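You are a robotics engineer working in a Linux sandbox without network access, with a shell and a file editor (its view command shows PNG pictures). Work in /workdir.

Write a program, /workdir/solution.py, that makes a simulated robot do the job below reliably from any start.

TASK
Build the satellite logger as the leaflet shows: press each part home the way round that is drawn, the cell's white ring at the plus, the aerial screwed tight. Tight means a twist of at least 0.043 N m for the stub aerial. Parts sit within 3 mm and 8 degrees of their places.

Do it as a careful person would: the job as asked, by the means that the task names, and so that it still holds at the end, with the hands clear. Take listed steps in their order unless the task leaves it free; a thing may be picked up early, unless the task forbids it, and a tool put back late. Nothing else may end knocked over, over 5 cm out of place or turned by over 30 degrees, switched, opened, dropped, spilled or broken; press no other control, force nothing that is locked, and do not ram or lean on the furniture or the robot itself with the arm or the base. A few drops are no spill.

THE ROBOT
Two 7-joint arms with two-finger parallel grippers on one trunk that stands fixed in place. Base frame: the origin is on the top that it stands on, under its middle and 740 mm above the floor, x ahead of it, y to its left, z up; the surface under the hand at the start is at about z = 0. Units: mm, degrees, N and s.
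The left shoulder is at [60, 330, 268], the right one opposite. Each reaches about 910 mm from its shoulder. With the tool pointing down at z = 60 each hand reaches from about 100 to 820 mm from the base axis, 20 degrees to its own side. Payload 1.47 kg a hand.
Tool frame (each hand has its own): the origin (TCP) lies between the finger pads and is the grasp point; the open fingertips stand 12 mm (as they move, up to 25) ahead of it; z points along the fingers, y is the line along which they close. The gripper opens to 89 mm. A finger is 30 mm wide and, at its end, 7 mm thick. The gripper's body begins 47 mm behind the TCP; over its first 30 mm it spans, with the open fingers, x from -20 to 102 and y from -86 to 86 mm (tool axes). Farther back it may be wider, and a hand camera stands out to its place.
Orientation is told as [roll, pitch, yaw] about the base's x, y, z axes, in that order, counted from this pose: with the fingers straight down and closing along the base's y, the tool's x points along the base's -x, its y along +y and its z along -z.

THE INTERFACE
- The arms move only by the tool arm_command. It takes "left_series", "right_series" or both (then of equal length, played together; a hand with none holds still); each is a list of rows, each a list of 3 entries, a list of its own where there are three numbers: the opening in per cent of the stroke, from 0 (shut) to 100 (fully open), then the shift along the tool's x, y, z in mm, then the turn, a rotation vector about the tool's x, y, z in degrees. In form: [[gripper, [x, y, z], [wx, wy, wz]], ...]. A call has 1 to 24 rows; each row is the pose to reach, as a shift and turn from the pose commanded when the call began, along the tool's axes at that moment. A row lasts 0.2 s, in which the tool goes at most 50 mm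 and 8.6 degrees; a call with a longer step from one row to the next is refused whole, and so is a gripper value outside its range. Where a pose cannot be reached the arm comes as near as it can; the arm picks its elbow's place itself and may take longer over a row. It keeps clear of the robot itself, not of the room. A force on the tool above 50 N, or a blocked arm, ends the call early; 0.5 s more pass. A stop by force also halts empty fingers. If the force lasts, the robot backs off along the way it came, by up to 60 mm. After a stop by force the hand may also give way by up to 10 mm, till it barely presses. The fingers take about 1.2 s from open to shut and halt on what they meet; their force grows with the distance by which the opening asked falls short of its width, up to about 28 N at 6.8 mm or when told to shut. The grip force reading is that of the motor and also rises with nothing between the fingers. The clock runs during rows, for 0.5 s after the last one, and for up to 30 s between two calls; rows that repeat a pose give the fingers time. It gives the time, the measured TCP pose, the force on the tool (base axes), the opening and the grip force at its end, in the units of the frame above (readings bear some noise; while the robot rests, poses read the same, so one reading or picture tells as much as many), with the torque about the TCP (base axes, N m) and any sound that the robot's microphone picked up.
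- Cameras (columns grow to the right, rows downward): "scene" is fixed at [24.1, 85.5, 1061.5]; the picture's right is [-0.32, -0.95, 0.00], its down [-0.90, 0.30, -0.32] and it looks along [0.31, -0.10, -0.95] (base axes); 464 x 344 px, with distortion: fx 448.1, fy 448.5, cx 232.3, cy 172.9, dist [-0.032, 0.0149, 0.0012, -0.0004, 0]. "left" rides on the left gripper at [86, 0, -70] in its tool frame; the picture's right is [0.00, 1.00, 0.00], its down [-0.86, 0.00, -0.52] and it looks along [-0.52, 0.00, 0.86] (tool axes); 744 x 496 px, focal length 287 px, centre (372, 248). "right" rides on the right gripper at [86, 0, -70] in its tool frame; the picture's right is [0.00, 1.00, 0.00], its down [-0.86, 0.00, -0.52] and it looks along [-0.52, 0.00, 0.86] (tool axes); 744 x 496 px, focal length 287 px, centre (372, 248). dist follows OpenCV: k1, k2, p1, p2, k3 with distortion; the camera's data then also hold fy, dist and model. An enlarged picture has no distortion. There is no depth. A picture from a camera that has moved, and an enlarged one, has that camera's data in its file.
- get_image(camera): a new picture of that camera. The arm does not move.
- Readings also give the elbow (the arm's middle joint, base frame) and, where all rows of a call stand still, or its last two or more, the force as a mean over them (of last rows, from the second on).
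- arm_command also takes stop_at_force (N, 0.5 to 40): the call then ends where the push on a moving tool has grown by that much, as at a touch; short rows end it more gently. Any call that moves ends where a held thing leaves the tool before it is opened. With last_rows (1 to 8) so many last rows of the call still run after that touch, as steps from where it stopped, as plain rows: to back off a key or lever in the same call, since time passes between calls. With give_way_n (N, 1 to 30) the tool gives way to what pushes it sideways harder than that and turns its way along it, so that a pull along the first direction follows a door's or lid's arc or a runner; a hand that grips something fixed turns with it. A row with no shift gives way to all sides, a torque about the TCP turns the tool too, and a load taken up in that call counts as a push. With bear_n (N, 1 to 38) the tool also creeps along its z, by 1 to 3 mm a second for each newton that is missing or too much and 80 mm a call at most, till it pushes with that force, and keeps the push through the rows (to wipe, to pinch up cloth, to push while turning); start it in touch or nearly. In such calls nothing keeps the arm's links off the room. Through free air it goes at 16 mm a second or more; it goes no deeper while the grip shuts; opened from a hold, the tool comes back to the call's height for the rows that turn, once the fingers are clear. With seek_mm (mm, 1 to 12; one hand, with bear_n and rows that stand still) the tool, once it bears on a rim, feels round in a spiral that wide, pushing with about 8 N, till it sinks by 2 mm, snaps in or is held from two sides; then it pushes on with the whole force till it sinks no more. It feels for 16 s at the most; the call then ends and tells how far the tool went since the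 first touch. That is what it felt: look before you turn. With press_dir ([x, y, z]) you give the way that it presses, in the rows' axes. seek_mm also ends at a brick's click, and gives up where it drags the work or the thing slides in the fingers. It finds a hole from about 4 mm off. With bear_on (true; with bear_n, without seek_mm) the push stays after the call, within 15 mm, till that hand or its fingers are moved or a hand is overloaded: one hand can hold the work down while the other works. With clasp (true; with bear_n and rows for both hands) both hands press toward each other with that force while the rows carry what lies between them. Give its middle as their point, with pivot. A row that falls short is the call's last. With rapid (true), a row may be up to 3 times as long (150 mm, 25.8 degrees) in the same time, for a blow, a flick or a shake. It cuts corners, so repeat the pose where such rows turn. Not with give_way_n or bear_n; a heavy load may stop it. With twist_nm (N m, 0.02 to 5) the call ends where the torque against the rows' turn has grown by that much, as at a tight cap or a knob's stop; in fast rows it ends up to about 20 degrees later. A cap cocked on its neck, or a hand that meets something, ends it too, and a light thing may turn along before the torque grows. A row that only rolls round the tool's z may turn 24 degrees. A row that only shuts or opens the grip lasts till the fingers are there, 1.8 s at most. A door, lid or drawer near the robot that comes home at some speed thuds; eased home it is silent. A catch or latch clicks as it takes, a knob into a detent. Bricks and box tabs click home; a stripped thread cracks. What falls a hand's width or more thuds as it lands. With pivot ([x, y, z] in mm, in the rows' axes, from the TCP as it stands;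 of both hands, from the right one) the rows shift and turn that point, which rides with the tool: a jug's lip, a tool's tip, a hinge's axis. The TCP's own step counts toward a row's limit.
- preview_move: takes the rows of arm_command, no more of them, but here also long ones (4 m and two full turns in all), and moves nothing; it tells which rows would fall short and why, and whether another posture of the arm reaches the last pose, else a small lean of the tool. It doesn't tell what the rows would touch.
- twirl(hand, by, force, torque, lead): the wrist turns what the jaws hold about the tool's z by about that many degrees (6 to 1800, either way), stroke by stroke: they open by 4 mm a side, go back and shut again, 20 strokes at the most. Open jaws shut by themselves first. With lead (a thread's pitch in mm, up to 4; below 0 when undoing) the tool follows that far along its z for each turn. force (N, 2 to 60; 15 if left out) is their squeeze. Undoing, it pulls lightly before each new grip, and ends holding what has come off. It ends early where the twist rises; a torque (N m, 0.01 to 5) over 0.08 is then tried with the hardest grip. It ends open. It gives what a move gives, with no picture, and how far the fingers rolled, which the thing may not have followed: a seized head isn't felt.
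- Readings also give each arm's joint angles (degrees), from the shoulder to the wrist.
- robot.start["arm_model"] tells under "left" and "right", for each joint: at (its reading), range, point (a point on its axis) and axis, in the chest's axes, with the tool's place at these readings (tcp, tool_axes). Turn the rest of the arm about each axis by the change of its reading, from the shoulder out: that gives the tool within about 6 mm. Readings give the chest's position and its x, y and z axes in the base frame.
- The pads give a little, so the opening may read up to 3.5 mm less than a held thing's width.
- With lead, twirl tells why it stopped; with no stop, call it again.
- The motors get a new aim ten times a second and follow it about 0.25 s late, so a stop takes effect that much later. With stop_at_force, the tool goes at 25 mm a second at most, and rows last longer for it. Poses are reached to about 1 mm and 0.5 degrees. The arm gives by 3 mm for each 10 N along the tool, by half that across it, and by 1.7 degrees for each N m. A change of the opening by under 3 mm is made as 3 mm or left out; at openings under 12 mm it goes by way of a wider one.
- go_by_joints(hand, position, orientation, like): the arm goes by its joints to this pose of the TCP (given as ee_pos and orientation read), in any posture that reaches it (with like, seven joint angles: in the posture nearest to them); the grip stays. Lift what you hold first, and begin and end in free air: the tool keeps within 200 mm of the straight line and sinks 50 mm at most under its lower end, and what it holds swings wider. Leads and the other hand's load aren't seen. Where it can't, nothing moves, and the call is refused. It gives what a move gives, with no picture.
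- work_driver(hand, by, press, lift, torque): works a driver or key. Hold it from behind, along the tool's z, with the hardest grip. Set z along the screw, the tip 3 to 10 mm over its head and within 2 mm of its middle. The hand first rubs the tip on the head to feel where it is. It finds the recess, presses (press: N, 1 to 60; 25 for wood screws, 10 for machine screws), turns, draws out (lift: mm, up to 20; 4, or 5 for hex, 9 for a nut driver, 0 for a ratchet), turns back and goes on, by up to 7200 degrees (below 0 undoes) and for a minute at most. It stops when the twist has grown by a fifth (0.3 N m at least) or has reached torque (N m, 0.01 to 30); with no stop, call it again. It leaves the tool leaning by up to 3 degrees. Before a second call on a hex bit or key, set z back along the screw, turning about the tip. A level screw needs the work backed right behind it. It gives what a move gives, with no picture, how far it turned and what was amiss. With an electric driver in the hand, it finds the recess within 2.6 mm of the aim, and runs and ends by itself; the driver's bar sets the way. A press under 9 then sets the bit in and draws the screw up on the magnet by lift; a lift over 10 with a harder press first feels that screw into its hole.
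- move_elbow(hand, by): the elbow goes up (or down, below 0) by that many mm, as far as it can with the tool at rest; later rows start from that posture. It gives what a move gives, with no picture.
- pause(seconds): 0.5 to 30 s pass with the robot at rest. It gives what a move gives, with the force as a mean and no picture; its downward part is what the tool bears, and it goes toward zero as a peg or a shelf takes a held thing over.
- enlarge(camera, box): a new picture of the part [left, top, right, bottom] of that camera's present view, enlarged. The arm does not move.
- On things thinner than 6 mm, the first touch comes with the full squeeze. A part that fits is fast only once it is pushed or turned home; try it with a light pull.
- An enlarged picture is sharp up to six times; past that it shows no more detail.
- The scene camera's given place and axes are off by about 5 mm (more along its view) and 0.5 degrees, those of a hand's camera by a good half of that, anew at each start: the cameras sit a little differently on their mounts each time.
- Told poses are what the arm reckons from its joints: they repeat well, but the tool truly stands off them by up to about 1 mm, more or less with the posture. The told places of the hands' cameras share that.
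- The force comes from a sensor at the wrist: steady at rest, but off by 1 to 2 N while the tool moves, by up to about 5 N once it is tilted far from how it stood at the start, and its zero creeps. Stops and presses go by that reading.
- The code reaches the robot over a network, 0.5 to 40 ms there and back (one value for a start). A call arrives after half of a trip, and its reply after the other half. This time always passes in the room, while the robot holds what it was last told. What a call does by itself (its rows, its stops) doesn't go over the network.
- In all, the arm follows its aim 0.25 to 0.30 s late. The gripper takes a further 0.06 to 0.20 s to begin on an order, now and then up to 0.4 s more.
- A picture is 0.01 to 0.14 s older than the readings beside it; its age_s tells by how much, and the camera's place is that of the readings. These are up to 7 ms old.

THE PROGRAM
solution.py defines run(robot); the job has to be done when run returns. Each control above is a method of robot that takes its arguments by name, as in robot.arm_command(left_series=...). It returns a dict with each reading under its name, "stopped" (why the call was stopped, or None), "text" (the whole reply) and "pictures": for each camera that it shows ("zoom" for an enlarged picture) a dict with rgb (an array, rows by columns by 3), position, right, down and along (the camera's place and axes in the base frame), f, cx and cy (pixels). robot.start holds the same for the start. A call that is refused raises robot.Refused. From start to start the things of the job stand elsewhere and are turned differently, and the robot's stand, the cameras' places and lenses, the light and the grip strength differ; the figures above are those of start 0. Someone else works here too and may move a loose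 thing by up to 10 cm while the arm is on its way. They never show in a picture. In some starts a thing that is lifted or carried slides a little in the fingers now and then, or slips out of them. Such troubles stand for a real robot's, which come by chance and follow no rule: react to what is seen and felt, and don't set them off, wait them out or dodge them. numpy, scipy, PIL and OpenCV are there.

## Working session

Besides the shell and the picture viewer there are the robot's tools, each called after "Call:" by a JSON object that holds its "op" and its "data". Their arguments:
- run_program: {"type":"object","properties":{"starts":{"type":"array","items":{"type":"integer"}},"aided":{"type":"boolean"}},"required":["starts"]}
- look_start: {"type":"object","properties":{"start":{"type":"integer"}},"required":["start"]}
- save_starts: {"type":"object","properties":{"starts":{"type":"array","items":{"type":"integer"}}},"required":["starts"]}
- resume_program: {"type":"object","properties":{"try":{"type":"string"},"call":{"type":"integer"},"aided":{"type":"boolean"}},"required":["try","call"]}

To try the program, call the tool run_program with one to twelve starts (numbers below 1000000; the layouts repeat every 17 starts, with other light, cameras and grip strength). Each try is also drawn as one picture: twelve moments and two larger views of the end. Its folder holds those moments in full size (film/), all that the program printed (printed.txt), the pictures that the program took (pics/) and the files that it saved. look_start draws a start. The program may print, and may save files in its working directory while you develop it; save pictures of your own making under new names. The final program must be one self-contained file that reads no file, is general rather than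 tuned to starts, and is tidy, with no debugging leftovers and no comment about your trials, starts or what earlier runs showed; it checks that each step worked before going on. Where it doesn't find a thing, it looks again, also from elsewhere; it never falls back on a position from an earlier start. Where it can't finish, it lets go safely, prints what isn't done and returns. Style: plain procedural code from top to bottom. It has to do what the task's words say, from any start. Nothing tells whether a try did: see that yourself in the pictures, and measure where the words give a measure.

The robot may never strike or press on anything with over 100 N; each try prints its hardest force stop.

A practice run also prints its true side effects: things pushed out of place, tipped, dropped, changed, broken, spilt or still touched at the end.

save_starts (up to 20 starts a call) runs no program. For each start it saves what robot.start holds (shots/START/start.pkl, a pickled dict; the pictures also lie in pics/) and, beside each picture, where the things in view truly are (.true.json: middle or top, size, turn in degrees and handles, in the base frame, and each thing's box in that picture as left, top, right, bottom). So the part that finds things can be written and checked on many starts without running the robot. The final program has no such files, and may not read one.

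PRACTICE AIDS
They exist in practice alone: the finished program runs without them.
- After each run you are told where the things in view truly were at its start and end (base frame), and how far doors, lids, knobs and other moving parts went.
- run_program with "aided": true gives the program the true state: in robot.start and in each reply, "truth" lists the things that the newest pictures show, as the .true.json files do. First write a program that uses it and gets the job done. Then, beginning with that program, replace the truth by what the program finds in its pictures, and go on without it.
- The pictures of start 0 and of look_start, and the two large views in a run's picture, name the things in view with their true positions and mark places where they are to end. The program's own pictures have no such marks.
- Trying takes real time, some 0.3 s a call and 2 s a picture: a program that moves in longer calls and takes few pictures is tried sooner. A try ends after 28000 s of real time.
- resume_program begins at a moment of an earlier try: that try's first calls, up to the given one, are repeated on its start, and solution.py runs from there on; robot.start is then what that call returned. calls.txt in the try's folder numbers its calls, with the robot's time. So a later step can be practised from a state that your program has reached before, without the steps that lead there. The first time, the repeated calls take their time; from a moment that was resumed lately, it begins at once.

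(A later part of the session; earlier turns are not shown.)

```bash
cd /workdir; wc -l dev/*.py; ls runs | tail -20
```

```text
    42 dev/base.py
    19 dev/carr.py
    18 dev/close.py
     7 dev/data.py
    27 dev/dbg.py
   193 dev/eye.py
   114 dev/find.py
    17 dev/grip.py
   233 dev/job.py
   119 dev/kin.py
    17 dev/leaf.py
   103 dev/models.py
   176 dev/mot.py
    61 dev/mot0.py
    67 dev/off.py
   166 dev/plan.py
    34 dev/sheet.py
    28 dev/t1.py
    26 dev/t10.py
    28 dev/t2.py
    11 dev/t3.py
    44 dev/t4.py
    24 dev/t5.py
    40 dev/t6.py
    49 dev/t7.py
   132 dev/t8.py
    16 dev/t9.py
   332 dev/vis.py
    94 dev/world.py
  2237 total
010_start14
010_start16
010_start2
010_start4
010_start7
011_start0
012_start0
013_start0
014_start0
015_start0
016_start0
017_start0
018_start0
019_start0
020_start0
021_start0
022_start0
023_start17
023_start18
023_start19
```

```bash
cd /workdir; cat dev/kin.py dev/mot.py
```

```text
import numpy as np
import cv2
from functools import cache
from itertools import product
from types import SimpleNamespace
from scipy.fft import irfft2, next_fast_len, rfft2
from scipy.ndimage import gaussian_filter
from scipy.optimize import least_squares
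from scipy.spatial import ConvexHull
from scipy.spatial.distance import cdist
from scipy.spatial.transform import Rotation

HANDS = ("left", "right")
SIDE = {"left": 1, "right": -1}
W = SimpleNamespace()


def frame(position=(0, 0, 0), rotation=None):
    T = np.eye(4)
    T[:3, 3] = position
    if rotation is not None:
        T[:3, :3] = rotation
    return T


def turn(axis, degrees):
    """Rotation matrix about "x", "y" or "z"."""
    return Rotation.from_euler(axis, degrees, degrees=True).as_matrix()


def apply(T, points):
    return np.asarray(points, float) @ T[:3, :3].T + T[:3, 3]


def shifted(T, shift):
    return frame(T[:3, 3] + shift, T[:3, :3])


def nudge(T, step):
    """T moved in its own axes by three shifts (mm) and a rotation vector (rad)."""
    return T @ frame(step[:3], Rotation.from_rotvec(step[3:]).as_matrix())


def step_between(A, B):
    D = np.linalg.inv(A) @ B
    return np.r_[D[:3, 3], Rotation.from_matrix(D[:3, :3]).as_rotvec()]


def angle_between(a, b):
    return np.degrees(np.arctan2(np.linalg.norm(np.cross(a, b)), np.dot(a, b)))


UP = np.array([0.0, 0.0, 1.0])
DOWN = np.diag([-1.0, 1.0, -1.0])


def pointing_down(position, yaw):
    return frame(position, turn("z", yaw) @ DOWN)


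def call(name, **arguments):
    reply = getattr(W.robot, name)(**arguments)
    W.readings.update(reply)
    return reply


def tool(hand):
    angles = W.readings[hand + "_orientation"]
    return frame(W.readings[hand + "_ee_pos"], turn("xyz", angles) @ DOWN)


def joints(hand):
    return np.array(W.readings[hand + "_joint angles"], float)


def forward(hand, q):
    """Tool pose, Jacobian and the joints' places at these joint angles."""
    model = W.robot.start["arm_model"][hand]
    T = frame(W.robot.start["chest position"])
    points, axes = [], []
    for point, axis, change in zip(model["point"], model["axis"], np.radians(q - model["at"])):
        points.append(apply(T, point))
        axes.append(T[:3, :3] @ axis)
        R = cv2.Rodrigues(np.array(axis) / np.linalg.norm(axis) * change)[0]
        T = T @ frame(point - R @ point, R)
    u, _, vt = np.linalg.svd(np.array(model["tool_axes"]).T)
    T = T @ frame(model["tcp"], u @ vt)
    return T, np.hstack([np.cross(axes, T[:3, 3] - points), axes]).T, np.array(points)


def inverse(hand, T, q):
    """Joint angles for a tool pose with the elbow up, found from q; None if out of reach."""
    q = np.array(q, float)
    scale = np.array([1, 1, 1, 300, 300, 300])
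    for _ in range(40):
        now, J, _ = forward(hand, q)
        spin = cv2.Rodrigues(T[:3, :3] @ now[:3, :3].T)[0].ravel()
        error = np.r_[np.r_[T[:3, 3] - now[:3, 3], spin] * scale, -np.radians(q[2]) * 300]
        if np.linalg.norm(error) < 0.5:
            return q
        J = np.vstack([J * scale[:, None], np.eye(7)[2] * 300])
        step = np.degrees(np.linalg.solve(J.T @ J + 100 * np.eye(7), J.T @ error))
        q += step * min(1, 25 / np.abs(step).max())
    return None


def bearing(hand, position):
    return np.degrees(np.arctan2(position[1] - 330 * SIDE[hand], position[0] - 60))


def posture(hand, T):
    """The natural joint angles for a tool pose; None if out of reach."""
    azimuth = bearing(hand, T[:3, 3])
    level = Rotation.align_vectors([[0, 0, -1]], [T[:3, 2]])[0].as_matrix() @ T[:3, 0]
    wrist = SIDE[hand] * (np.degrees(np.arctan2(level[1], level[0])) - azimuth)
    q = inverse(hand, T, [-SIDE[hand] * azimuth, 0, 0, 120, 0, 60, wrist])
    if q is not None:
        q[6] = (q[6] + 180) % 360 - 180
    return q


# ---------------------------------------------------------------- room for the hand and the arm

CRUISE = 130.0
AROUND = np.array([[0, 0, -1]] + [[np.cos(a), np.sin(a), -0.3] for a in np.arange(8) * np.pi / 4])


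class Trouble(Exception):
    """A step went wrong in a way that a new attempt may mend."""


class Lost(Exception):
    """The job cannot be finished."""


@cache
def gripper(opening):
    """A model of the fingers, with points on their tips and all over the hand."""
    solids = gripper_solids(opening)
    fingers, body = build(solids[:6], 50), build(solids[4:], 8)
    near = build(solids[:4], 2.5).edges[:, :3]
    fingers.tips = near[near[:, 2] > fingertip(opening) - 12]
    fingers.points = np.vstack([near, body.edges[:, :3], body.faces[:, :3]])
    return fingers


def crowding(points):
    """Cost of where each set of points lies: infinite in fixed things, high in loose ones."""
    index = cells(points)
    room = (points[..., 2] - W.fixed[index]).min(-1)
    sunk = (W.loose[index] - points[..., 2]).clip(0, 8)
    return np.where(room < 0.6, np.inf, np.exp(-room.clip(0) / 0.8)) + 0.08 * sunk.max(-1) + 0.006 * sunk.sum(-1)


def limbs(hand, q):
    """The middles of balls that cover the arm from the elbow to the hand, and from its foot to the elbow."""
    T, _, places = forward(hand, q)
    return (np.vstack([np.linspace(places[3], places[4], 5), np.linspace(places[6], apply(T, [0, 0, -110]), 3)]),
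            np.vstack([np.linspace(places[0] * [1, 1, 0], places[0], 8), np.linspace(places[0], places[2], 6)]), T)


def other(hand):
    return HANDS[hand == "left"]


def arm_cost(hand, q):
    """Cost of the arm's nearness to the other one; infinite where it touches that, itself or a fixed thing."""
    outer, inner, T = limbs(hand, q)
    points = outer[:, None] + 60 * AROUND
    apart = cdist(np.vstack([outer, T[:3, 3]]), W.parked[other(hand)]).min()
    own = (cdist(apply(T, gripper(40).points[::5]), inner) - np.where(inner[:, 2] > 200, 90, 55)).min()
    if apart < 190 or own < 0 or (points[..., 2] < W.fixed[cells(points)]).any():
        return np.inf
    return np.exp((270 - apart) / 70) + np.exp(-own / 15)


def strain(hand, T):
    """Cost of the arm's posture at a tool pose; infinite where it is out of reach or touches something."""
    q = posture(hand, T)
    if q is None:
        return np.inf
    ranges = np.array(W.robot.start["arm_model"][hand]["range"])
    margins = np.r_[q - ranges[:, 0], ranges[:, 1] - q, q[3] - 25, abs(q[5]) - 5]
    if margins.min() < 4:
        return np.inf
    return np.exp(-margins / 7).sum() + (q[4] / 170) ** 2 + (max(q[1], 0) / 70) ** 2 + arm_cost(hand, q)


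# ---------------------------------------------------------------- moving

def command(hand, steps, **options):
    rows = [[W.opening[hand] / 0.888, list(step[:3]), list(np.degrees(step[3:]))] for step in steps]
    return call("arm_command", **{hand + "_series": rows}, **options)


def keep_still(hand, rows=2, **options):
    return command(hand, np.zeros((rows, 6)), **options)


def move(hand, T, stride=40.0, **options):
    """Go straight to a tool pose; tells why it stopped, if it did."""
    step = step_between(tool(hand), T)
    count = int(max(np.linalg.norm(step[:3]) / stride, np.degrees(np.linalg.norm(step[3:])) / 7)) + 1
    stopped = command(hand, np.linspace(0, step, count + 1)[1:25], **options)["stopped"]
    return stopped or (move(hand, T, stride, **options) if count > 24 else None)


def shift(hand, by, **options):
    return move(hand, shifted(tool(hand), by), **options)


def settle(hand, T):
    """Go to a tool pose and work off what friction in the joints leaves over."""
    stopped = move(hand, T)
    for _ in range(4):
        error = step_between(tool(hand), T)
        if stopped or np.linalg.norm(error * [1, 1, 1, 30, 30, 30]) < 0.4:
            break
        stopped = command(hand, [0.6 * error])["stopped"]
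    if stopped or np.linalg.norm(tool(hand)[:3, 3] - T[:3, 3]) > 2.5:
        raise Trouble("the hand did not get to its place")


def open_to(hand, opening):
    W.opening[hand] = min(opening, 88.8)
    keep_still(hand)


def width(hand):
    return W.readings[hand + "_width"]


def holds(hand):
    return W.opening[hand] == 0 and width(hand) > 4


def force(hand):
    return np.array(W.readings[hand + "_wrist_force"], float)


def raised(T, height):
    return shifted(T, max(0, height - T[2, 3]) * UP)


def sweep_is_clear(hand, first, last):
    """Whether the hand, with what it may hold, and the arm stay clear on the way between two postures."""
    for q in np.linspace(first, last, int(np.abs(last - first).max() / 6) + 3)[1:-1]:
        points = apply(forward(hand, q)[0], gripper(round(W.opening[hand] or 30)).points) - 25 * UP
        index = cells(points)
        if (points[:, 2] < np.maximum(W.fixed[index], W.loose[index].clip(45))).any() or arm_cost(hand, q) == np.inf:
            return False
    return True


def swing(hand, first, last):
    """Go by the joints from one posture to another, in halves where the way is long; tells why it stopped."""
    if np.abs(last - first).max() < 110:
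        T = forward(hand, last)[0]
        angles = Rotation.from_matrix(T[:3, :3] @ DOWN).as_euler("xyz", degrees=True)
        try:
            return call("go_by_joints", hand=hand, position=list(T[:3, 3]), orientation=list(angles), like=list(last))["stopped"]
        except W.robot.Refused:
            if np.abs(last - first).max() < 20:
                return "refused"
    return swing(hand, first, (first + last) / 2) or swing(hand, (first + last) / 2, last)


def travel(hand, T):
    """Rise, swing over to above a tool pose by the joints, and come down on it."""
    if hand != W.active:
        park(W.active)
        W.active = hand
    here, middle = tool(hand), pointing_down([380, 250 * SIDE[hand], 300], 180)
    routes = [[raised(here, height), raised(T, height)] for height in (CRUISE, 170, 220, 280, 350)]
    routes += [[raised(here, height), middle, raised(T, height)] for height in (200, 280, 350)]
    for route in routes:
        postures = [inverse(hand, route[0], joints(hand))] + [posture(hand, pose) for pose in route[1:]]
        if all(q is not None for q in postures) and all(sweep_is_clear(hand, a, b) for a, b in zip(postures, postures[1:])):
            break
    else:
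        raise Trouble("no clear way for the arm")
    stopped = route[0][2, 3] > here[2, 3] + 5 and move(hand, route[0])
    for first, last in zip(postures, postures[1:]):
        stopped = stopped or swing(hand, first, last)
    if stopped or (route[-1][2, 3] > T[2, 3] + 1 and move(hand, T, stop_at_force=10)):
        raise Trouble("stopped on the way")


def parking_pose(hand):
    aside = np.clip(SIDE[hand] * W.mat[1, 3] + 450, 380, 500)
    return pointing_down([290, SIDE[hand] * aside, 320], 90 * SIDE[hand])


def park(hand):
    travel(hand, parking_pose(hand))
```

```bash
cd /workdir; cat dev/job.py dev/dbg.py
```

```text
# ---------------------------------------------------------------- handling a part

def pick_up(part, plan):
    """Take the part as planned; gives its pose in the hand."""
    hand = plan.hand
    open_to(hand, plan.opening)
    travel(hand, plan.start @ plan.grasp @ frame([0, 0, -22]))
    view = look(hand, apply(plan.start, part.middle), 0.5 * part.size + 22)
    P, share = refine(part, plan.start, [view], (2, 2, 1.5, 1, 0.6), (1.5, 1.5, 0.5, 1, 1, 2), blockers=[(CUP, plan.start)] * (part.name == "aerial"))
    log('pre', sb(plan.start, P), share)
    if share < 0.38:
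        raise Trouble("it no longer lies where it was")
    W.failed.append(P @ plan.grasp)
    settle(hand, P @ plan.grasp @ frame([0, 0, -7]))
    move(hand, P @ plan.grasp, stride=3, stop_at_force=8)
    log('at', sb(P @ plan.grasp, tool(hand)), st(hand))
    if step_between(tool(hand), P @ plan.grasp)[2] > 2:
        raise Trouble("the fingers met something")
    open_to(hand, 0)
    log('shut', st(hand), plan.size)
    if not -3.5 < width(hand) - plan.size < 2:
        open_to(hand, plan.opening)
        raise Trouble("the fingers did not close on it")
    held = np.linalg.inv(tool(hand)) @ P
    held[1, 3] -= apply(held, part.grip.middle)[1]
    if shift(hand, 25 * UP) or not holds(hand):
        raise Trouble("it did not come up")
    W.failed.pop()
    return held


def measure_held(hand, part, held, view):
    """The part's pose in the hand as the view shows it; it may have slid or swung between the fingers."""
    slender, T, results = part.name == "aerial", tool(hand), []
    freedom = (0.4, 0.5, 3, 0.5, 0.7, 0.5) if slender else (2, 0.5, 2, 1.5, 6, 1.5)
    for aside, down, swing_by in product((0,) if slender else (0, -3, 3), (0, 3, 6, -3), (0,) if slender else (0, -14, 14)):
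        middle = frame(apply(held, part.middle))
        start = T @ frame([aside, 0, down]) @ middle @ frame(rotation=turn("y", swing_by)) @ np.linalg.inv(middle) @ held
        P, share = refine(part, start, [view], (2.5, 2, 1.5, 1, 0.6, 0.6), freedom, T[:3, :3])
        results.append((share - 0.015 * difference(part, P, T @ held), share, np.linalg.inv(T) @ P))
    _, share, measured = max(results, key=lambda result: result[0])
    log('held', sb(np.eye(4), measured @ np.linalg.inv(held)), share, 'plain', results[0][1], 'diff', difference(part, measured, held))
    if not holds(hand) or share < 0.25:
        raise Trouble("it is not in the hand as it should be")
    return measured


def lower_to_touch(hand, depth):
    """Lower the hand in small steps until what it holds rests on something."""
    zero = force(hand)
    for _ in range(int(depth / 0.8)):
        if shift(hand, -0.8 * UP) or (force(hand) - zero)[2] > 1.2:
            return


def set_down(part, plan, held):
    hand = plan.hand
    travel(hand, shifted(plan.goal @ np.linalg.inv(held), 16 * UP))
    held = measure_held(hand, part, held, look(hand, apply(tool(hand) @ held, part.middle), 0.5 * part.size + 22))
    settle(hand, shifted(plan.goal @ np.linalg.inv(held), 2.5 * UP))
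    lower_to_touch(hand, 7)
    log('down', sb(plan.goal, tool(hand) @ held), st(hand))
    W.last_seen = apply(tool(hand) @ held, part.middle)
    open_to(hand, plan.size + 8)
    move(hand, tool(hand) @ frame([0, 0, -25]))


def press(hand, aim, limit):
    """Push straight down over a point with up to limit newtons, giving way sideways; tells whether it snapped."""
    zero, snapped = force(hand), False
    for _ in range(24):
        load = force(hand) - zero
        sideways = load[:2] / 6 if np.linalg.norm(load) > 1.5 else 0.6 * (aim[:2] - tool(hand)[:2, 3])
        step = np.r_[sideways, -min(3.0, (limit - load[2]) / 2.4)]
        reply = command(hand, [np.r_[step @ tool(hand)[:3, :3], 0, 0, 0]])
        log('  press', np.round(tool(hand)[:3, 3] - aim, 1), np.round(force(hand) - zero, 1))
        snapped = "snap" in reply["text"]
        if snapped or reply["stopped"] or (force(hand) - zero)[2] > limit - 2 or tool(hand)[2, 3] < aim[2] - 4:
            break
    for _ in range(3):
        load = force(hand) - zero
        if np.linalg.norm(load) > 5:
            shift(hand, load / [7, 7, 3])
    return snapped


def gap_at_seat(hand, part, seat):
    """How far the part stands above its seat, as the hand's camera shows it; None if it is not in the seat."""
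    goal = W.carrier @ seat
    view = look(hand, apply(goal, part.middle), 50)
    carrier = sight_carrier(view, [(part, goal), (part, shifted(goal, 5 * UP))])
    goal = goal if carrier is None else carrier @ seat
    P, share = max((refine(part, shifted(goal, lift * UP), [view], (2, 1.5, 1, 0.6, 0.6), (0.4, 0.4, 4, 2, 2, 2)) for lift in (0, 2.5, 5, 7.5)),
                   key=lambda result: result[1])
    log('gap', sb(goal, P), share)
    return None if share < 0.3 else P[2, 3] - goal[2, 3]


def enter(part, plan, held, seat, entry):
    """Bring the part over its seat and push it in, at least so far that it stays there."""
    hand, local = plan.hand, np.linalg.inv(W.carrier) @ plan.goal
    for attempt in range(4):
        travel(hand, shifted(W.carrier @ local @ np.linalg.inv(held), (entry + 9) * UP))
        view = look(hand, apply(W.carrier @ local, part.middle * (part.name != "aerial")) + 8 * UP, 50)
        held = measure_held(hand, part, held, view)
        carrier = sight_carrier(view, [(part, tool(hand) @ held)])
        if carrier is None:
            survey()
            continue
        home = carrier @ local @ np.linalg.inv(held)
        settle(hand, shifted(home, (entry + 2) * UP))
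        if press(hand, home[:3, 3], 11 if part.name == "aerial" else 44):
            return
        if tool(hand)[2, 3] - home[2, 3] > entry - 2.5 and (attempt or part.name == "aerial"):
            keep_still(hand, 3, bear_n=6 if part.name == "aerial" else 30, seek_mm=3)
            log('seek', tool(hand)[:3, 3] - home[:3, 3])
        gap = gap_at_seat(hand, part, seat)
        if gap is not None and gap < entry - 1.2 and tool(hand)[2, 3] - home[2, 3] < entry - 1.2:
            return
    raise Trouble("it would not go into its seat")


def screw_tight(hand):
    """Twirl the aerial down its thread, then turn on by degrees until the wrist feels well over the twist asked for."""
    for _ in range(5):
        stopped = call("twirl", hand=hand, by=720, force=15, torque=0.06, lead=0.7)["stopped"]
        W.opening[hand] = width(hand)
        log('twirl', st(hand), joints(hand))
        if stopped:
            zero, twists = np.array(W.readings[hand + "_wrist_torque"]), [0, 0]
            open_to(hand, 0)
            while len(twists) < 10 and np.mean(twists[-2:]) < 0.075:
                command(hand, [[0, 0, 0, 0, 0, np.radians(3)]])
                twists.append((zero - W.readings[hand + "_wrist_torque"]) @ tool(hand)[:3, 2])
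            log('twists', np.array(twists))
            if np.mean(twists[-2:]) > 0.06:
                return
    raise Trouble("it would not get tight")


def press_from_above(hand, part, seat):
    """Push the part home with the tips of the shut fingers."""
    goal = W.carrier @ seat
    T = frame([*goal[:2, 3], apply(goal, part.hull)[:, 2].max() + fingertip(0)], tool(hand)[:3, :3])
    move(hand, shifted(T, 22 * UP))
    open_to(hand, 0)
    settle(hand, shifted(T, 9 * UP))
    press(hand, T[:3, 3], 45)
    shift(hand, 22 * UP)
    open_to(hand, 45)


def make_fast(part, plan, seat):
    """Let go of the part in its seat, and see that it is home."""
    hand = plan.hand
    if part.name == "aerial":
        screw_tight(hand)
    open_to(hand, plan.size + 5)
    shift(hand, 22 * UP)
    for attempt in range(3):
        gap = gap_at_seat(hand, part, seat)
        if gap is not None and gap < 2:
            return
        if gap is None or part.name == "aerial":
            break
        press_from_above(hand, part, seat)
    raise Trouble("it does not sit home")


def let_go(hand):
    """Get the hand clear after a mishap; what it still holds is laid on a bare place."""
    if holds(hand):
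        shift(hand, 25 * UP)
        for place, yaw in product(free_places(tool(hand)[:3, 3]), (0, 45, -45, 90, -90)):
            T = frame(place + 75 * UP, turn("z", yaw) @ tool(hand)[:3, :3])
            if strain(hand, T) + hand_cost(shifted(T, -40 * UP), width(hand) + 8) < 4:
                travel(hand, T)
                shift(hand, -65 * UP, stride=3, stop_at_force=6)
                break
    W.last_seen = tool(hand)[:3, 3] if W.opening[hand] == 0 else W.last_seen
    open_to(hand, max(W.opening[hand], width(hand) + 8))
    move(hand, tool(hand) @ frame([0, 0, -25]))


def mount(part, seat, entry):
    """Find a part, turn it upright if need be, and make it fast in its seat."""
    W.last_seen, W.failed, W.looks = None, [], []
    for _ in range(12):
        try:
            P = find(part, W.last_seen)
            W.last_seen = apply(P, part.middle)
            plan = choose_plan(part, P, W.carrier @ seat)
            log('plan', part.name, plan.hand, 'direct' if plan.direct else 'staged', plan.cost, 'to tilt', angle_between(plan.goal[2, :3], seat[2, :3]), plan.goal[:3, 3])
            held = pick_up(part, plan)
            if plan.direct:
                enter(part, plan, held, seat, entry)
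                make_fast(part, plan, seat)
                W.seated.append((part, seat))
                map_fixed_things()
                return
            set_down(part, plan, held)
        except (Trouble, W.robot.Refused) as trouble:
            print(f"{part.name}: {trouble}; trying again")
            log('trouble', st(W.active))
            let_go(W.active)
    raise Lost("all attempts failed")


def get_ready(robot):
    W.robot, W.readings, W.active = robot, dict(robot.start), "left"
    W.opening, W.correction = {hand: 88.8 for hand in HANDS}, {hand: np.eye(4) for hand in HANDS}
    W.carrier, W.seated, W.calibrated, W.surveys = None, [], [], 0
    W.mat = find_mat()
    W.leaflet, W.loose = W.mat @ frame([160, 0, 0]), np.zeros(CELLS, np.float32)
    map_fixed_things()
    W.parked = {hand: limbs(hand, posture(hand, parking_pose(hand)))[0] for hand in HANDS}
    park("right")
    survey()


def run(robot):
    try:
        get_ready(robot)
        for name, seat, entry in STEPS:
            mount(PARTS[name], seat, entry)
            log('DONE', name)
    except (Lost, Trouble, robot.Refused) as reason:
        print(f"Stopped: {reason}. Not done:", ", ".join(name for name, _, _ in STEPS[len(W.seated):]))
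    finally:
        dump()
    park(W.active)
import pickle, time
np.set_printoptions(suppress=True, precision=2, linewidth=200)
NCALL = [0]
PICS = []
def log(*a):
    print('[%d %.0f]' % (NCALL[0], W.readings.get('t', 0)), *[np.round(x, 2) if isinstance(x, (float, np.floating)) else x for x in a], flush=True)
def st(h): return 'p %s f %s tq %s w %.1f' % (np.round(tool(h)[:3, 3], 1), np.round(force(h), 1), W.readings[h + '_wrist_torque'], width(h))
def sb(A, B): return np.round(step_between(A, B) * [1, 1, 1, 57.3, 57.3, 57.3], 1)
def extra(r): return ' | '.join(l for l in r['text'].split('\n') if not l.startswith(('left_', 'right_', 'chest', 't:', 'stops so far', 'left joints', 'right joints')))
_call = call
TRUTH = {}
def call(name, **a):
    r = _call(name, **a); NCALL[0] += 1
    e = extra(r) if 'pictures' not in r or not r['pictures'] else ''
    if e or r.get('stopped'): log('   !', name, r.get('stopped'), e[:300])
    for t in r.get('truth') or []: TRUTH[t['name'] + (str(int(t['centre'][0] > 340)) if 'terminal' in t['name'] else '')] = t
    return r
_take = take_picture
def take_picture(hand, point=None, radius=None):
    p = _take(hand, point, radius)
    PICS.append(dict({k: v for k, v in p.items() if k not in ('fingers', 'rgb')}, tool=tool(hand), width=width(hand), call=NCALL[0], point=point,
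                     jpg=cv2.imencode('.png', p['rgb'])[1]))
    return p
def dump():
    state = {k: v for k, v in vars(W).items() if k in ('mat', 'carrier', 'leaflet', 'correction', 'gain', 'active', 'opening', 'parked')}
    state['loose'] = getattr(W, 'loose', np.zeros(1)).astype(np.uint8)
    pickle.dump((state, PICS), open('dump.pkl', 'wb'))
```

```bash
cd /workdir; cat dev/plan.py dev/eye.py
```

```text
# ---------------------------------------------------------------- choosing a grasp

ASIDE, DEPTH = (values.ravel() for values in np.meshgrid(np.arange(-15, 16, 1.5), np.arange(-6, 13, 0.75)))
FLIP = frame(rotation=turn("z", 180))


def best_grasp(part, axis, lean, P, cost_at_goal):
    """The best grasp, in the part's frame, that closes along its x or y axis and leans about that axis."""
    solid, closing = part.grip, np.eye(3)[axis]
    ahead = Rotation.from_rotvec(lean * closing, degrees=True).apply(-UP)
    R, size = np.c_[np.cross(closing, ahead), closing, ahead], 2 * solid.half[axis]
    spots = np.array([solid.half * (a * (not part.round) * np.eye(3)[1 - axis] + b * UP)
                      for a in np.linspace(-1, 1, 11) for b in np.linspace(-1, 1, 11)])
    local = spots @ R
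    cover = ((15.5 - np.abs(local[:, 0] - ASIDE[:, None])) / 3).clip(0, 1) * ((DEPTH[:, None] - local[:, 2]) / 4).clip(0, 1)
    share = cover.mean(1) + 1e-9
    off_centre = cover @ (local[:, 0] + (solid.middle - part.middle) @ R[:, 0]) / len(spots) / share
    origins = solid.middle + np.outer(ASIDE, R[:, 0]) + np.outer(DEPTH - fingertip(size), ahead)
    cost = np.where(share < 0.15, np.inf, -np.log(share)) + (off_centre / 12) ** 2 + (ASIDE / 25) ** 2 + 0.005 * DEPTH
    cost += cost_at_goal(origins[:, None] + gripper(round(size + 2)).tips @ R.T)
    options = []
    for play in (5, 9):
        back = (fingertip(size) - fingertip(size + play)) * ahead
        total = cost + crowding(apply(P, (origins + back)[:, None] + gripper(round(size + play)).tips @ R.T)) + 1.5 / play
        options.append(SimpleNamespace(cost=total.min(), pose=frame(origins[total.argmin()], R), size=size, opening=size + play))
    return min(options, key=lambda option: option.cost)


def hand_cost(T, opening):
    """Cost of the hand at a pose and on its last stretch towards it."""
    points = gripper(round(opening)).points
    return crowding(apply(T, points + [[[0, 0, 0]], [[0, 0, -22]]])).max() + (angle_between(T[:3, 2], -UP) / 60) ** 2


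def rests(part, axis):
    """The angles about its x or y axis at which the part rests on a level top."""
    outline = part.hull[:, [1 - axis, 2]] - part.middle[[1 - axis, 2]]
    outline = outline[ConvexHull(outline).vertices]
    angles = []
    for a, b in zip(outline, np.roll(outline, -1, axis=0)):
        along = unit(b - a)
        if min(-a @ along, b @ along) > 0.14 * abs(a @ [along[1], -along[0]]):
            angles.append(np.degrees(np.arctan2(along[1], along[0])) * (1 if axis else -1))
    return angles


def standing(part, R, place):
    """Pose of the part, turned by R, on the floor at a place."""
    return frame(np.r_[place[:2] - (R @ part.middle)[:2], place[2] - (part.hull @ R[2]).min()], R)


def twins(part, P):
    """The poses in which the part looks the same as in P, as far as they matter for a grasp."""
    if not part.round:
        return [P]
    if abs(P[2, 2]) > 0.9:
        return [P @ frame(rotation=turn("z", yaw)) for yaw in range(0, 180, 30)]
    level = unit(np.cross(UP, P[:3, 2]))
    return [frame(P[:3, 3], np.c_[np.cross(level, P[:3, 2]), level, P[:3, 2]])]


def reaches(P, grasp):
    """Both ways round and with both hands: the cost, the hand and the grasp's pose in the part's frame."""
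    for G in (grasp.pose, grasp.pose @ FLIP):
        cost = grasp.cost + hand_cost(P @ G, grasp.opening)
        cost += sum(3 * np.exp(-np.linalg.norm(step_between(P @ G, T) * [1, 1, 1, 20, 20, 20]) / 8) for T in W.failed)
        for hand in HANDS if cost < np.inf else ():
            total = cost + strain(hand, P @ G) + 0.15 * (hand != W.active)
            if total < np.inf:
                yield total, hand, G


def seat_cost(part, hand, T, size):
    """Cost of the hand's pose at the seat; to screw, the wrist needs room to both sides."""
    cost = hand_cost(T, size + 5) + strain(hand, T)
    if part.name == "aerial" and cost < np.inf:
        cost += (posture(hand, T)[6] / 30) ** 2
    return cost


def direct_plans(part, P, seat):
    """Ways to take the part so that it goes into its seat with the fingers pointing down."""
    lean = np.degrees(np.arctan2(seat[2, 0], seat[2, 2]))
    for start in twins(part, P):
        for axis in (1,) if part.round else (0, 1):
            grasp = best_grasp(part, axis, lean, start, lambda points: crowding(apply(seat, points)))
            goals = twins(part, seat) + [T @ FLIP for T in twins(part, seat)] if part.round and lean == 0 else [seat]
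            for cost, hand, G in reaches(start, grasp):
                ends = [seat_cost(part, hand, goal @ G, grasp.size) for goal in goals]
                yield SimpleNamespace(cost=cost + min(ends), hand=hand, start=start, grasp=G, size=grasp.size,
                                      opening=grasp.opening, goal=goals[np.argmin(ends)], direct=True)


def free_places(near):
    """Some bare, level places, the nearest to a point first."""
    edges = grown(W.floor.astype(np.uint8), 1) > W.floor
    bare = (np.maximum(W.fixed, W.loose) <= W.floor) & ~edges & (GRID[..., 0] > 130) & (within_mat(W.mat, GRID) > -120)
    room = cv2.distanceTransform(bare.astype(np.uint8), cv2.DIST_L2, 5)
    merit = np.where(room > 22, room.clip(0, 42) + W.floor - np.linalg.norm(GRID - near, axis=-1) / 25, -np.inf)
    places = []
    while merit.max() > -np.inf and len(places) < 10:
        best = np.unravel_index(merit.argmax(), CELLS)
        places.append(GRID[best] + W.floor[best] * UP)
        merit[window(places[-1], 70)] = -np.inf
    return places


def turnings(part, start, seat):
    """Ways to take the part and hold it over a bare top in a pose of rest that is no farther from upright."""
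    tilt = angle_between(start[2, :3], seat[2, :3])
    for axis in (1,) if part.round else (0, 1):
        for angle in rests(part, axis) if abs(start[2, axis]) < 0.4 else ():
            rest = standing(part, turn("xy"[axis], angle), np.zeros(3))
            left = angle_between(rest[2, :3], seat[2, :3])
            for lean in range(-180, 180, 5 if left < tilt - 20 else 15) if left < tilt + 15 else ():
                slants = [angle_between(T[2, :3], turn("xy"[axis], lean) @ UP) for T in (start, rest)]
                if max(slants) < 66 and sum(slants) < 120:
                    grasp = best_grasp(part, axis, lean, start, lambda points: level_cost(apply(rest, points)))
                    for cost, hand, G in reaches(start, grasp):
                        cost += level_cost(apply(rest @ G, gripper(round(grasp.size + 5)).points)) + (slants[1] / 60) ** 2
                        yield SimpleNamespace(cost=cost + 2 + left / 18, hand=hand, start=start, grasp=G, size=grasp.size,
                                              opening=grasp.opening, goal=rest, direct=False)


def awkwardness(hand, P, seat):
    """Cost of coming at a part that lies tilted from half way between above and its own top."""
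    top = P[:3, :3] @ seat[2, :3]
    if top[2] > 0.95:
        return 0
    closing = unit(np.cross(UP, top + 1e-6))
    ahead = Rotation.from_rotvec(40 * closing, degrees=True).apply(-UP)
    T = frame(P[:3, 3] - 35 * ahead, np.c_[np.cross(closing, ahead), closing, ahead])
    return min(3, *(strain(hand, T @ G) + hand_cost(T @ G, 35) for G in (np.eye(4), FLIP)))


def staged_plans(part, P, seat):
    """Ways to take the part and set it down in the open, where a hand that can reach its seat takes it anew."""
    takes = [take for start in twins(part, P) for take in turnings(part, start, seat) if take.cost < np.inf]
    able = [hand for hand in HANDS if min(strain(hand, pointing_down(seat[:3, 3], yaw)) for yaw in (90, 270)) < 1.5]
    places = [place for place in free_places((P[:3, 3] + seat[:3, 3]) / 2)
              if any(260 < np.hypot(*(place[:2] - [60, 330 * SIDE[hand]])) < 600 for hand in able or HANDS)]
    for take in sorted(takes, key=lambda take: take.cost)[:4]:
        for rank, place in enumerate(places[:4]):
            for goal in (frame(place, turn("z", yaw)) @ take.goal for yaw in range(0, 360, 30)):
                cost = take.cost + 0.1 * rank + crowding(apply(goal @ take.grasp, gripper(round(take.size + 5)).points))
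                if cost < take.cost + 3:
                    cost += strain(take.hand, goal @ take.grasp) + awkwardness(take.hand, goal, seat)
                    yield SimpleNamespace(**{**vars(take), "cost": cost, "goal": goal})


def level_cost(points):
    """Cost of each set of points above a bare top at height zero."""
    room = points[..., 2].min(-1)
    return np.where(room < 0.8, np.inf, np.exp(-room.clip(0) / 0.8))


def choose_plan(part, P, seat):
    plans = list(direct_plans(part, P, seat))
    if min([plan.cost for plan in plans], default=np.inf) > 2.8:
        plans += staged_plans(part, P, seat)
    plans = [plan for plan in plans if plan.cost < np.inf]
    if not plans:
        raise Trouble("no way to grip it")
    return min(plans, key=lambda plan: plan.cost)


# ---------------------------------------------------------------- looking

CAMERA = frame([86, 0, -70], np.array([[0, -0.8562, -0.5166], [1, 0, 0], [0, -0.5166, 0.8562]]))
FOCAL, PICTURE = 287.3, np.array([744, 496])


def take_picture(hand, point=None, radius=None):
    """A picture of the hand's camera, enlarged round a point if one is given, with the hand's pose and fingers."""
    if point is None:
        picture = call("get_image", camera=hand)["pictures"][hand]
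    else:
        local = apply(np.linalg.inv(tool(hand) @ CAMERA @ W.correction[hand]), point)
        half = np.clip(radius * FOCAL / local[2], 42, 248) * np.array([1.5, 1])
        low = np.clip(PICTURE / 2 + FOCAL * local[:2] / local[2] - half, 0, PICTURE - 2 * half)
        picture = call("enlarge", camera=hand, box=np.r_[low, low + 2 * half].astype(int).tolist())["pictures"]["zoom"]
    return dict(picture, hand=hand, fingers=(gripper(round(width(hand))), tool(hand)))


def view_of(picture):
    hand = picture["hand"]
    return make_view(picture, W.correction[hand], W.gain[hand], W.mat, [picture["fingers"]])


def look(hand, point, radius):
    return view_of(take_picture(hand, point, radius))


def viewpoint(point, yaw, offset):
    """Tool pose, fingers down, that puts a point at an offset from the camera along the tool's axes."""
    R = turn("z", yaw) @ DOWN
    return frame(point - R @ (CAMERA[:3, 3] + offset), R)


def view_cost(hand, T, point):
    """Cost of a viewpoint: the arm's strain, and what stands in the hand's way or in the line of sight."""
    sight = np.linspace(point + 10 * UP, apply(T, CAMERA[:3, 3]), 40)
    index = cells(sight)
    hiding = (W.fixed[index] > sight[:, 2]) | (W.loose[index] > sight[:, 2].clip(point[2] + 55))
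    cost = 3 * hiding.any() + 3 * hand_cost(shifted(T, -15 * UP), 89)
    return cost + strain(hand, T) if cost < np.inf else cost


def look_closely(point, radius):
    """Three enlarged views of a place from different sides; each time from other sides than the last."""
    options, best = [], (np.inf,)
    for hand, yaw, height, ahead, aside in product(HANDS, range(0, 360, 30), (200, 260, 330), (0, -0.25), (0, -0.35, 0.35, -0.6, 0.6)):
        offsets = height * (np.array([[-0.09, -0.4, 1], [-0.47, 0, 1], [-0.09, 0.4, 1]]) + [ahead, aside, 0])
        repeats = sum(np.linalg.norm(point - earlier) < 25 and abs((yaw - side + 180) % 360 - 180) < 70 for earlier, side in W.looks)
        turning = angle_between(tool(hand)[:3, 0], -turn("z", yaw)[:, 0]) / 900 + 0.3 * (hand != W.active)
        options.append((height / 150 - 2 * ahead + 1.5 * abs(aside) + 0.6 * repeats + turning, hand, yaw, offsets))
    for cost, hand, yaw, offsets in sorted(options, key=lambda option: option[0]):
        poses = [viewpoint(point, yaw, offset) for offset in offsets]
        for T in poses:
            cost += view_cost(hand, T, point) / 3 if cost < best[0] else 0
        if cost < best[0]:
            best = cost, hand, yaw, poses
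    if best[0] == np.inf:
        raise Trouble("no hand can look at it")
    _, hand, yaw, poses = best
    W.looks.append((point, yaw))
    open_to(hand, 89)
    views = []
    for T in poses:
        travel(hand, T)
        views.append(look(hand, point, radius))
    return views


# ---------------------------------------------------------------- the workplace

def find_mat():
    """The mat's rough pose, from the scene camera."""
    picture = call("get_image", camera="scene")["pictures"]["scene"]
    view = make_view(picture, gain=white_balance([picture["rgb"]]))
    return search(MAT, [view], np.array([330.0, 0, 0]), [turn("z", yaw) for yaw in range(-16, 17, 2)], (0,), 5, 260)[0][1]


def survey_pictures():
    """Pictures of the whole table, each half by the hand on its side; each time from other places than the last."""
    pictures, height, offset = [], (240, 275, 215)[W.surveys % 3], (0, 45, -45)[W.surveys % 3]
    for hand in (W.active, other(W.active)):
        if not holds(hand):
            open_to(hand, 89)
        for ahead, aside in ((400, 120), (400, 370), (270, 370), (250, 120)):
            place = [ahead + abs(offset) / 2, W.mat[1, 3] + SIDE[hand] * aside + offset, height]
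            poses = [pointing_down(place, yaw) for yaw in (180, 150, 210, 120, 240)]
            for T in [T for T in poses if strain(hand, T) + hand_cost(T, 89) < 3][:1]:
                travel(hand, T)
                pictures.append(take_picture(hand))
    W.surveys += 1
    return pictures


def nearest_views(views, point, count):
    """The views that see a point from nearest by, past the fingers."""
    able = [view for view in views if inside(view, project(view, point)[0], 15) and not blocked(view, point[None], view.blockers)[0]]
    return sorted(able, key=lambda view: np.linalg.norm(view.pose[:3, 3] - point))[:count]


def find_carrier(views):
    """The carrier's rough pose; once it is known, it is taken to have turned by less than a right angle since."""
    middle = shifted(W.mat, (BOARD_TOP - 1.6) * UP)[:3, 3]
    turns = [R for R in (turn("z", yaw) for yaw in range(0, 360, 5)) if W.carrier is None or R[:, 0] @ W.carrier[:3, 0] > 0]
    views = nearest_views(views, middle, 3)
    score, T = search(CARRIER_ROUGH, views, middle, turns, (0,), 3, 190)[0]
    if score < 6000:
        raise Trouble("the carrier board is not in sight")
    return polish(CARRIER_ROUGH, T, views, (2, 2, 0, 0, 0, 2))


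def align_print(view, T, reach):
    """The carrier's pose shifted, by up to reach (mm), so that its white print lies on the view's bright lines."""
    grey, scale = view.rgb.astype(np.float32).mean(2), view.f / project(view, T[:3, 3])[1]
    lines = cv2.GaussianBlur((grey - cv2.GaussianBlur(grey, (0, 0), 2 * scale)).clip(0, 40), (0, 0), 0.7 * scale)
    marks = CARRIER.faces[(CARRIER.colours[CARRIER.faces[:, 7].astype(int)] == "silk") & (CARRIER.faces[:, 5] > 0), :3]
    across = np.arange(-reach, reach + 1.0)
    shifts = np.array(np.meshgrid(across, across, across[1::2] * 0.7)).reshape(3, -1).T
    pixels = project(view, apply(T, marks) + shifts[:, None])[0]
    return shifted(T, shifts[(sample(lines, pixels) * inside(view, pixels)).sum(1).argmax()])


def calibrate(hand):
    """Correct the place of a hand's camera, and the carrier's pose, from three views of the carrier."""
    middle, views = W.carrier[:3, 3], []
    for yaw in (90, 180, 270):
        travel(hand, viewpoint(middle, bearing(hand, middle) + SIDE[hand] * yaw, [-55, 0, 205]))
        views.append(look(hand, middle, 120))
    seen = [align_print(view, W.carrier, 10) for view in views]

    def errors(values):
        correction, carrier = nudge(np.eye(4), values[:6]), nudge(W.carrier, values[6:])
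        gaps = [step_between(carrier, view.told @ correction @ np.linalg.inv(view.pose) @ T) for view, T in zip(views, seen)]
        return np.r_[np.ravel(gaps * np.array([4, 4, 4, 400, 400, 400])), values[:6] / [2.5, 2.5, 6, 0.005, 0.005, 0.005],
                     (carrier[2, 3] - BOARD_TOP) / 0.3, carrier[2, :2] / 0.003]

    for reaches in ((2, 2, 1.5, 1, 1, 0.6), (1.5, 1, 1, 0.6)):
        seen, shares = zip(*(refine(CARRIER, T, [view], reaches, (5, 5, 5, 2, 2, 2)) for view, T in zip(views, seen)))
        values = least_squares(errors, np.zeros(12), loss="cauchy", f_scale=2).x
        correction, carrier = nudge(np.eye(4), values[:6]), nudge(W.carrier, values[6:])
        seen = [view.pose @ np.linalg.inv(view.told @ correction) @ carrier for view in views]
    if np.median(shares) < 0.45:
        raise Trouble("the carrier board does not show clearly")
    W.correction[hand], W.carrier = correction, carrier
    W.calibrated.append(hand)


def sight_carrier(view, blockers):
    """The carrier's pose as one view shows it, or None if it is not about where it was; notes where it stands."""
    blockers = blockers + [(part, W.carrier @ seat) for part, seat in W.seated]
    T, share = max((refine(CARRIER, start, [view], (2, 2, 1.5, 1, 0.6, 0.6), (2, 2, 0.7, 0.1, 0.1, 1), blockers=blockers)
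                    for start in (W.carrier, align_print(view, W.carrier, 8))), key=lambda result: result[1])
    log('carrier', sb(W.carrier, T), share)
    if share < 0.42:
        return None
    W.carrier = frame([*T[:2, 3], W.carrier[2, 3]], turn("z", np.degrees(np.arctan2(T[1, 0], T[0, 0]))))
    return T


def find_leaflet(views):
    """The pose of the middle of the leaflet's foot, by the nearest long, dark line behind the mat."""
    area = window(apply(W.mat, [180, 0, 0]), 380)
    lines = 0
    for view in views:
        grey = view.rgb.astype(np.float32).mean(2)
        lines += from_above(view, (cv2.GaussianBlur(grey, (0, 0), 2) - cv2.GaussianBlur(grey, (0, 0), 0.7)).clip(-6, 6), area, 0)
    trials = np.array(list(product(range(152, 205), range(-120, 121, 20), np.arange(-4, 4.1, 0.5))))
    poses = [W.mat @ frame([ahead, aside, 0], turn("z", yaw)) for ahead, aside, yaw in trials]
    spots = np.array([apply(T, np.outer(np.arange(-205, 206, 5), [0, 1, 0])) for T in poses]) - GRID[area][0, 0]
    strengths = sample(lines, spots[..., 1::-1]).mean(1)
    return poses[np.argmax(strengths / strengths.max() - 0.02 * trials[:, 0])]


def survey():
    """Look over the table and map it anew; the first time, also calibrate the cameras."""
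    pictures = survey_pictures()
    if W.carrier is None:
        W.gain = {hand: white_balance([picture["rgb"] for picture in pictures if picture["hand"] == hand]) for hand in HANDS}
    seen = find_carrier([view_of(picture) for picture in pictures])
    if W.carrier is None or np.linalg.norm(step_between(W.carrier, seen) * [1, 1, 0, 0, 0, 120]) > 7:
        W.carrier = seen
    map_fixed_things()
    for hand in (W.active, other(W.active)):
        if hand not in W.calibrated:
            calibrate(hand)
    views = [view_of(picture) for picture in pictures]
    W.mat = refine(MAT, W.mat, views, (16, 12, 8, 5, 3, 2), (30, 30, 0.01, 0.01, 0.01, 5), blockers=[(CARRIER_FOOT, W.carrier)])[0]
    W.views, W.taken = [view_of(picture) for picture in pictures], []
    W.leaflet = find_leaflet(W.views)
    map_fixed_things()
    map_loose_things(W.views, window(W.mat[:3, 3], 620), np.r_[4:40:4, 40:170:10])
    log('survey', W.mat[:3, 3], W.carrier[:3, 3], W.leaflet[:3, 3])
```

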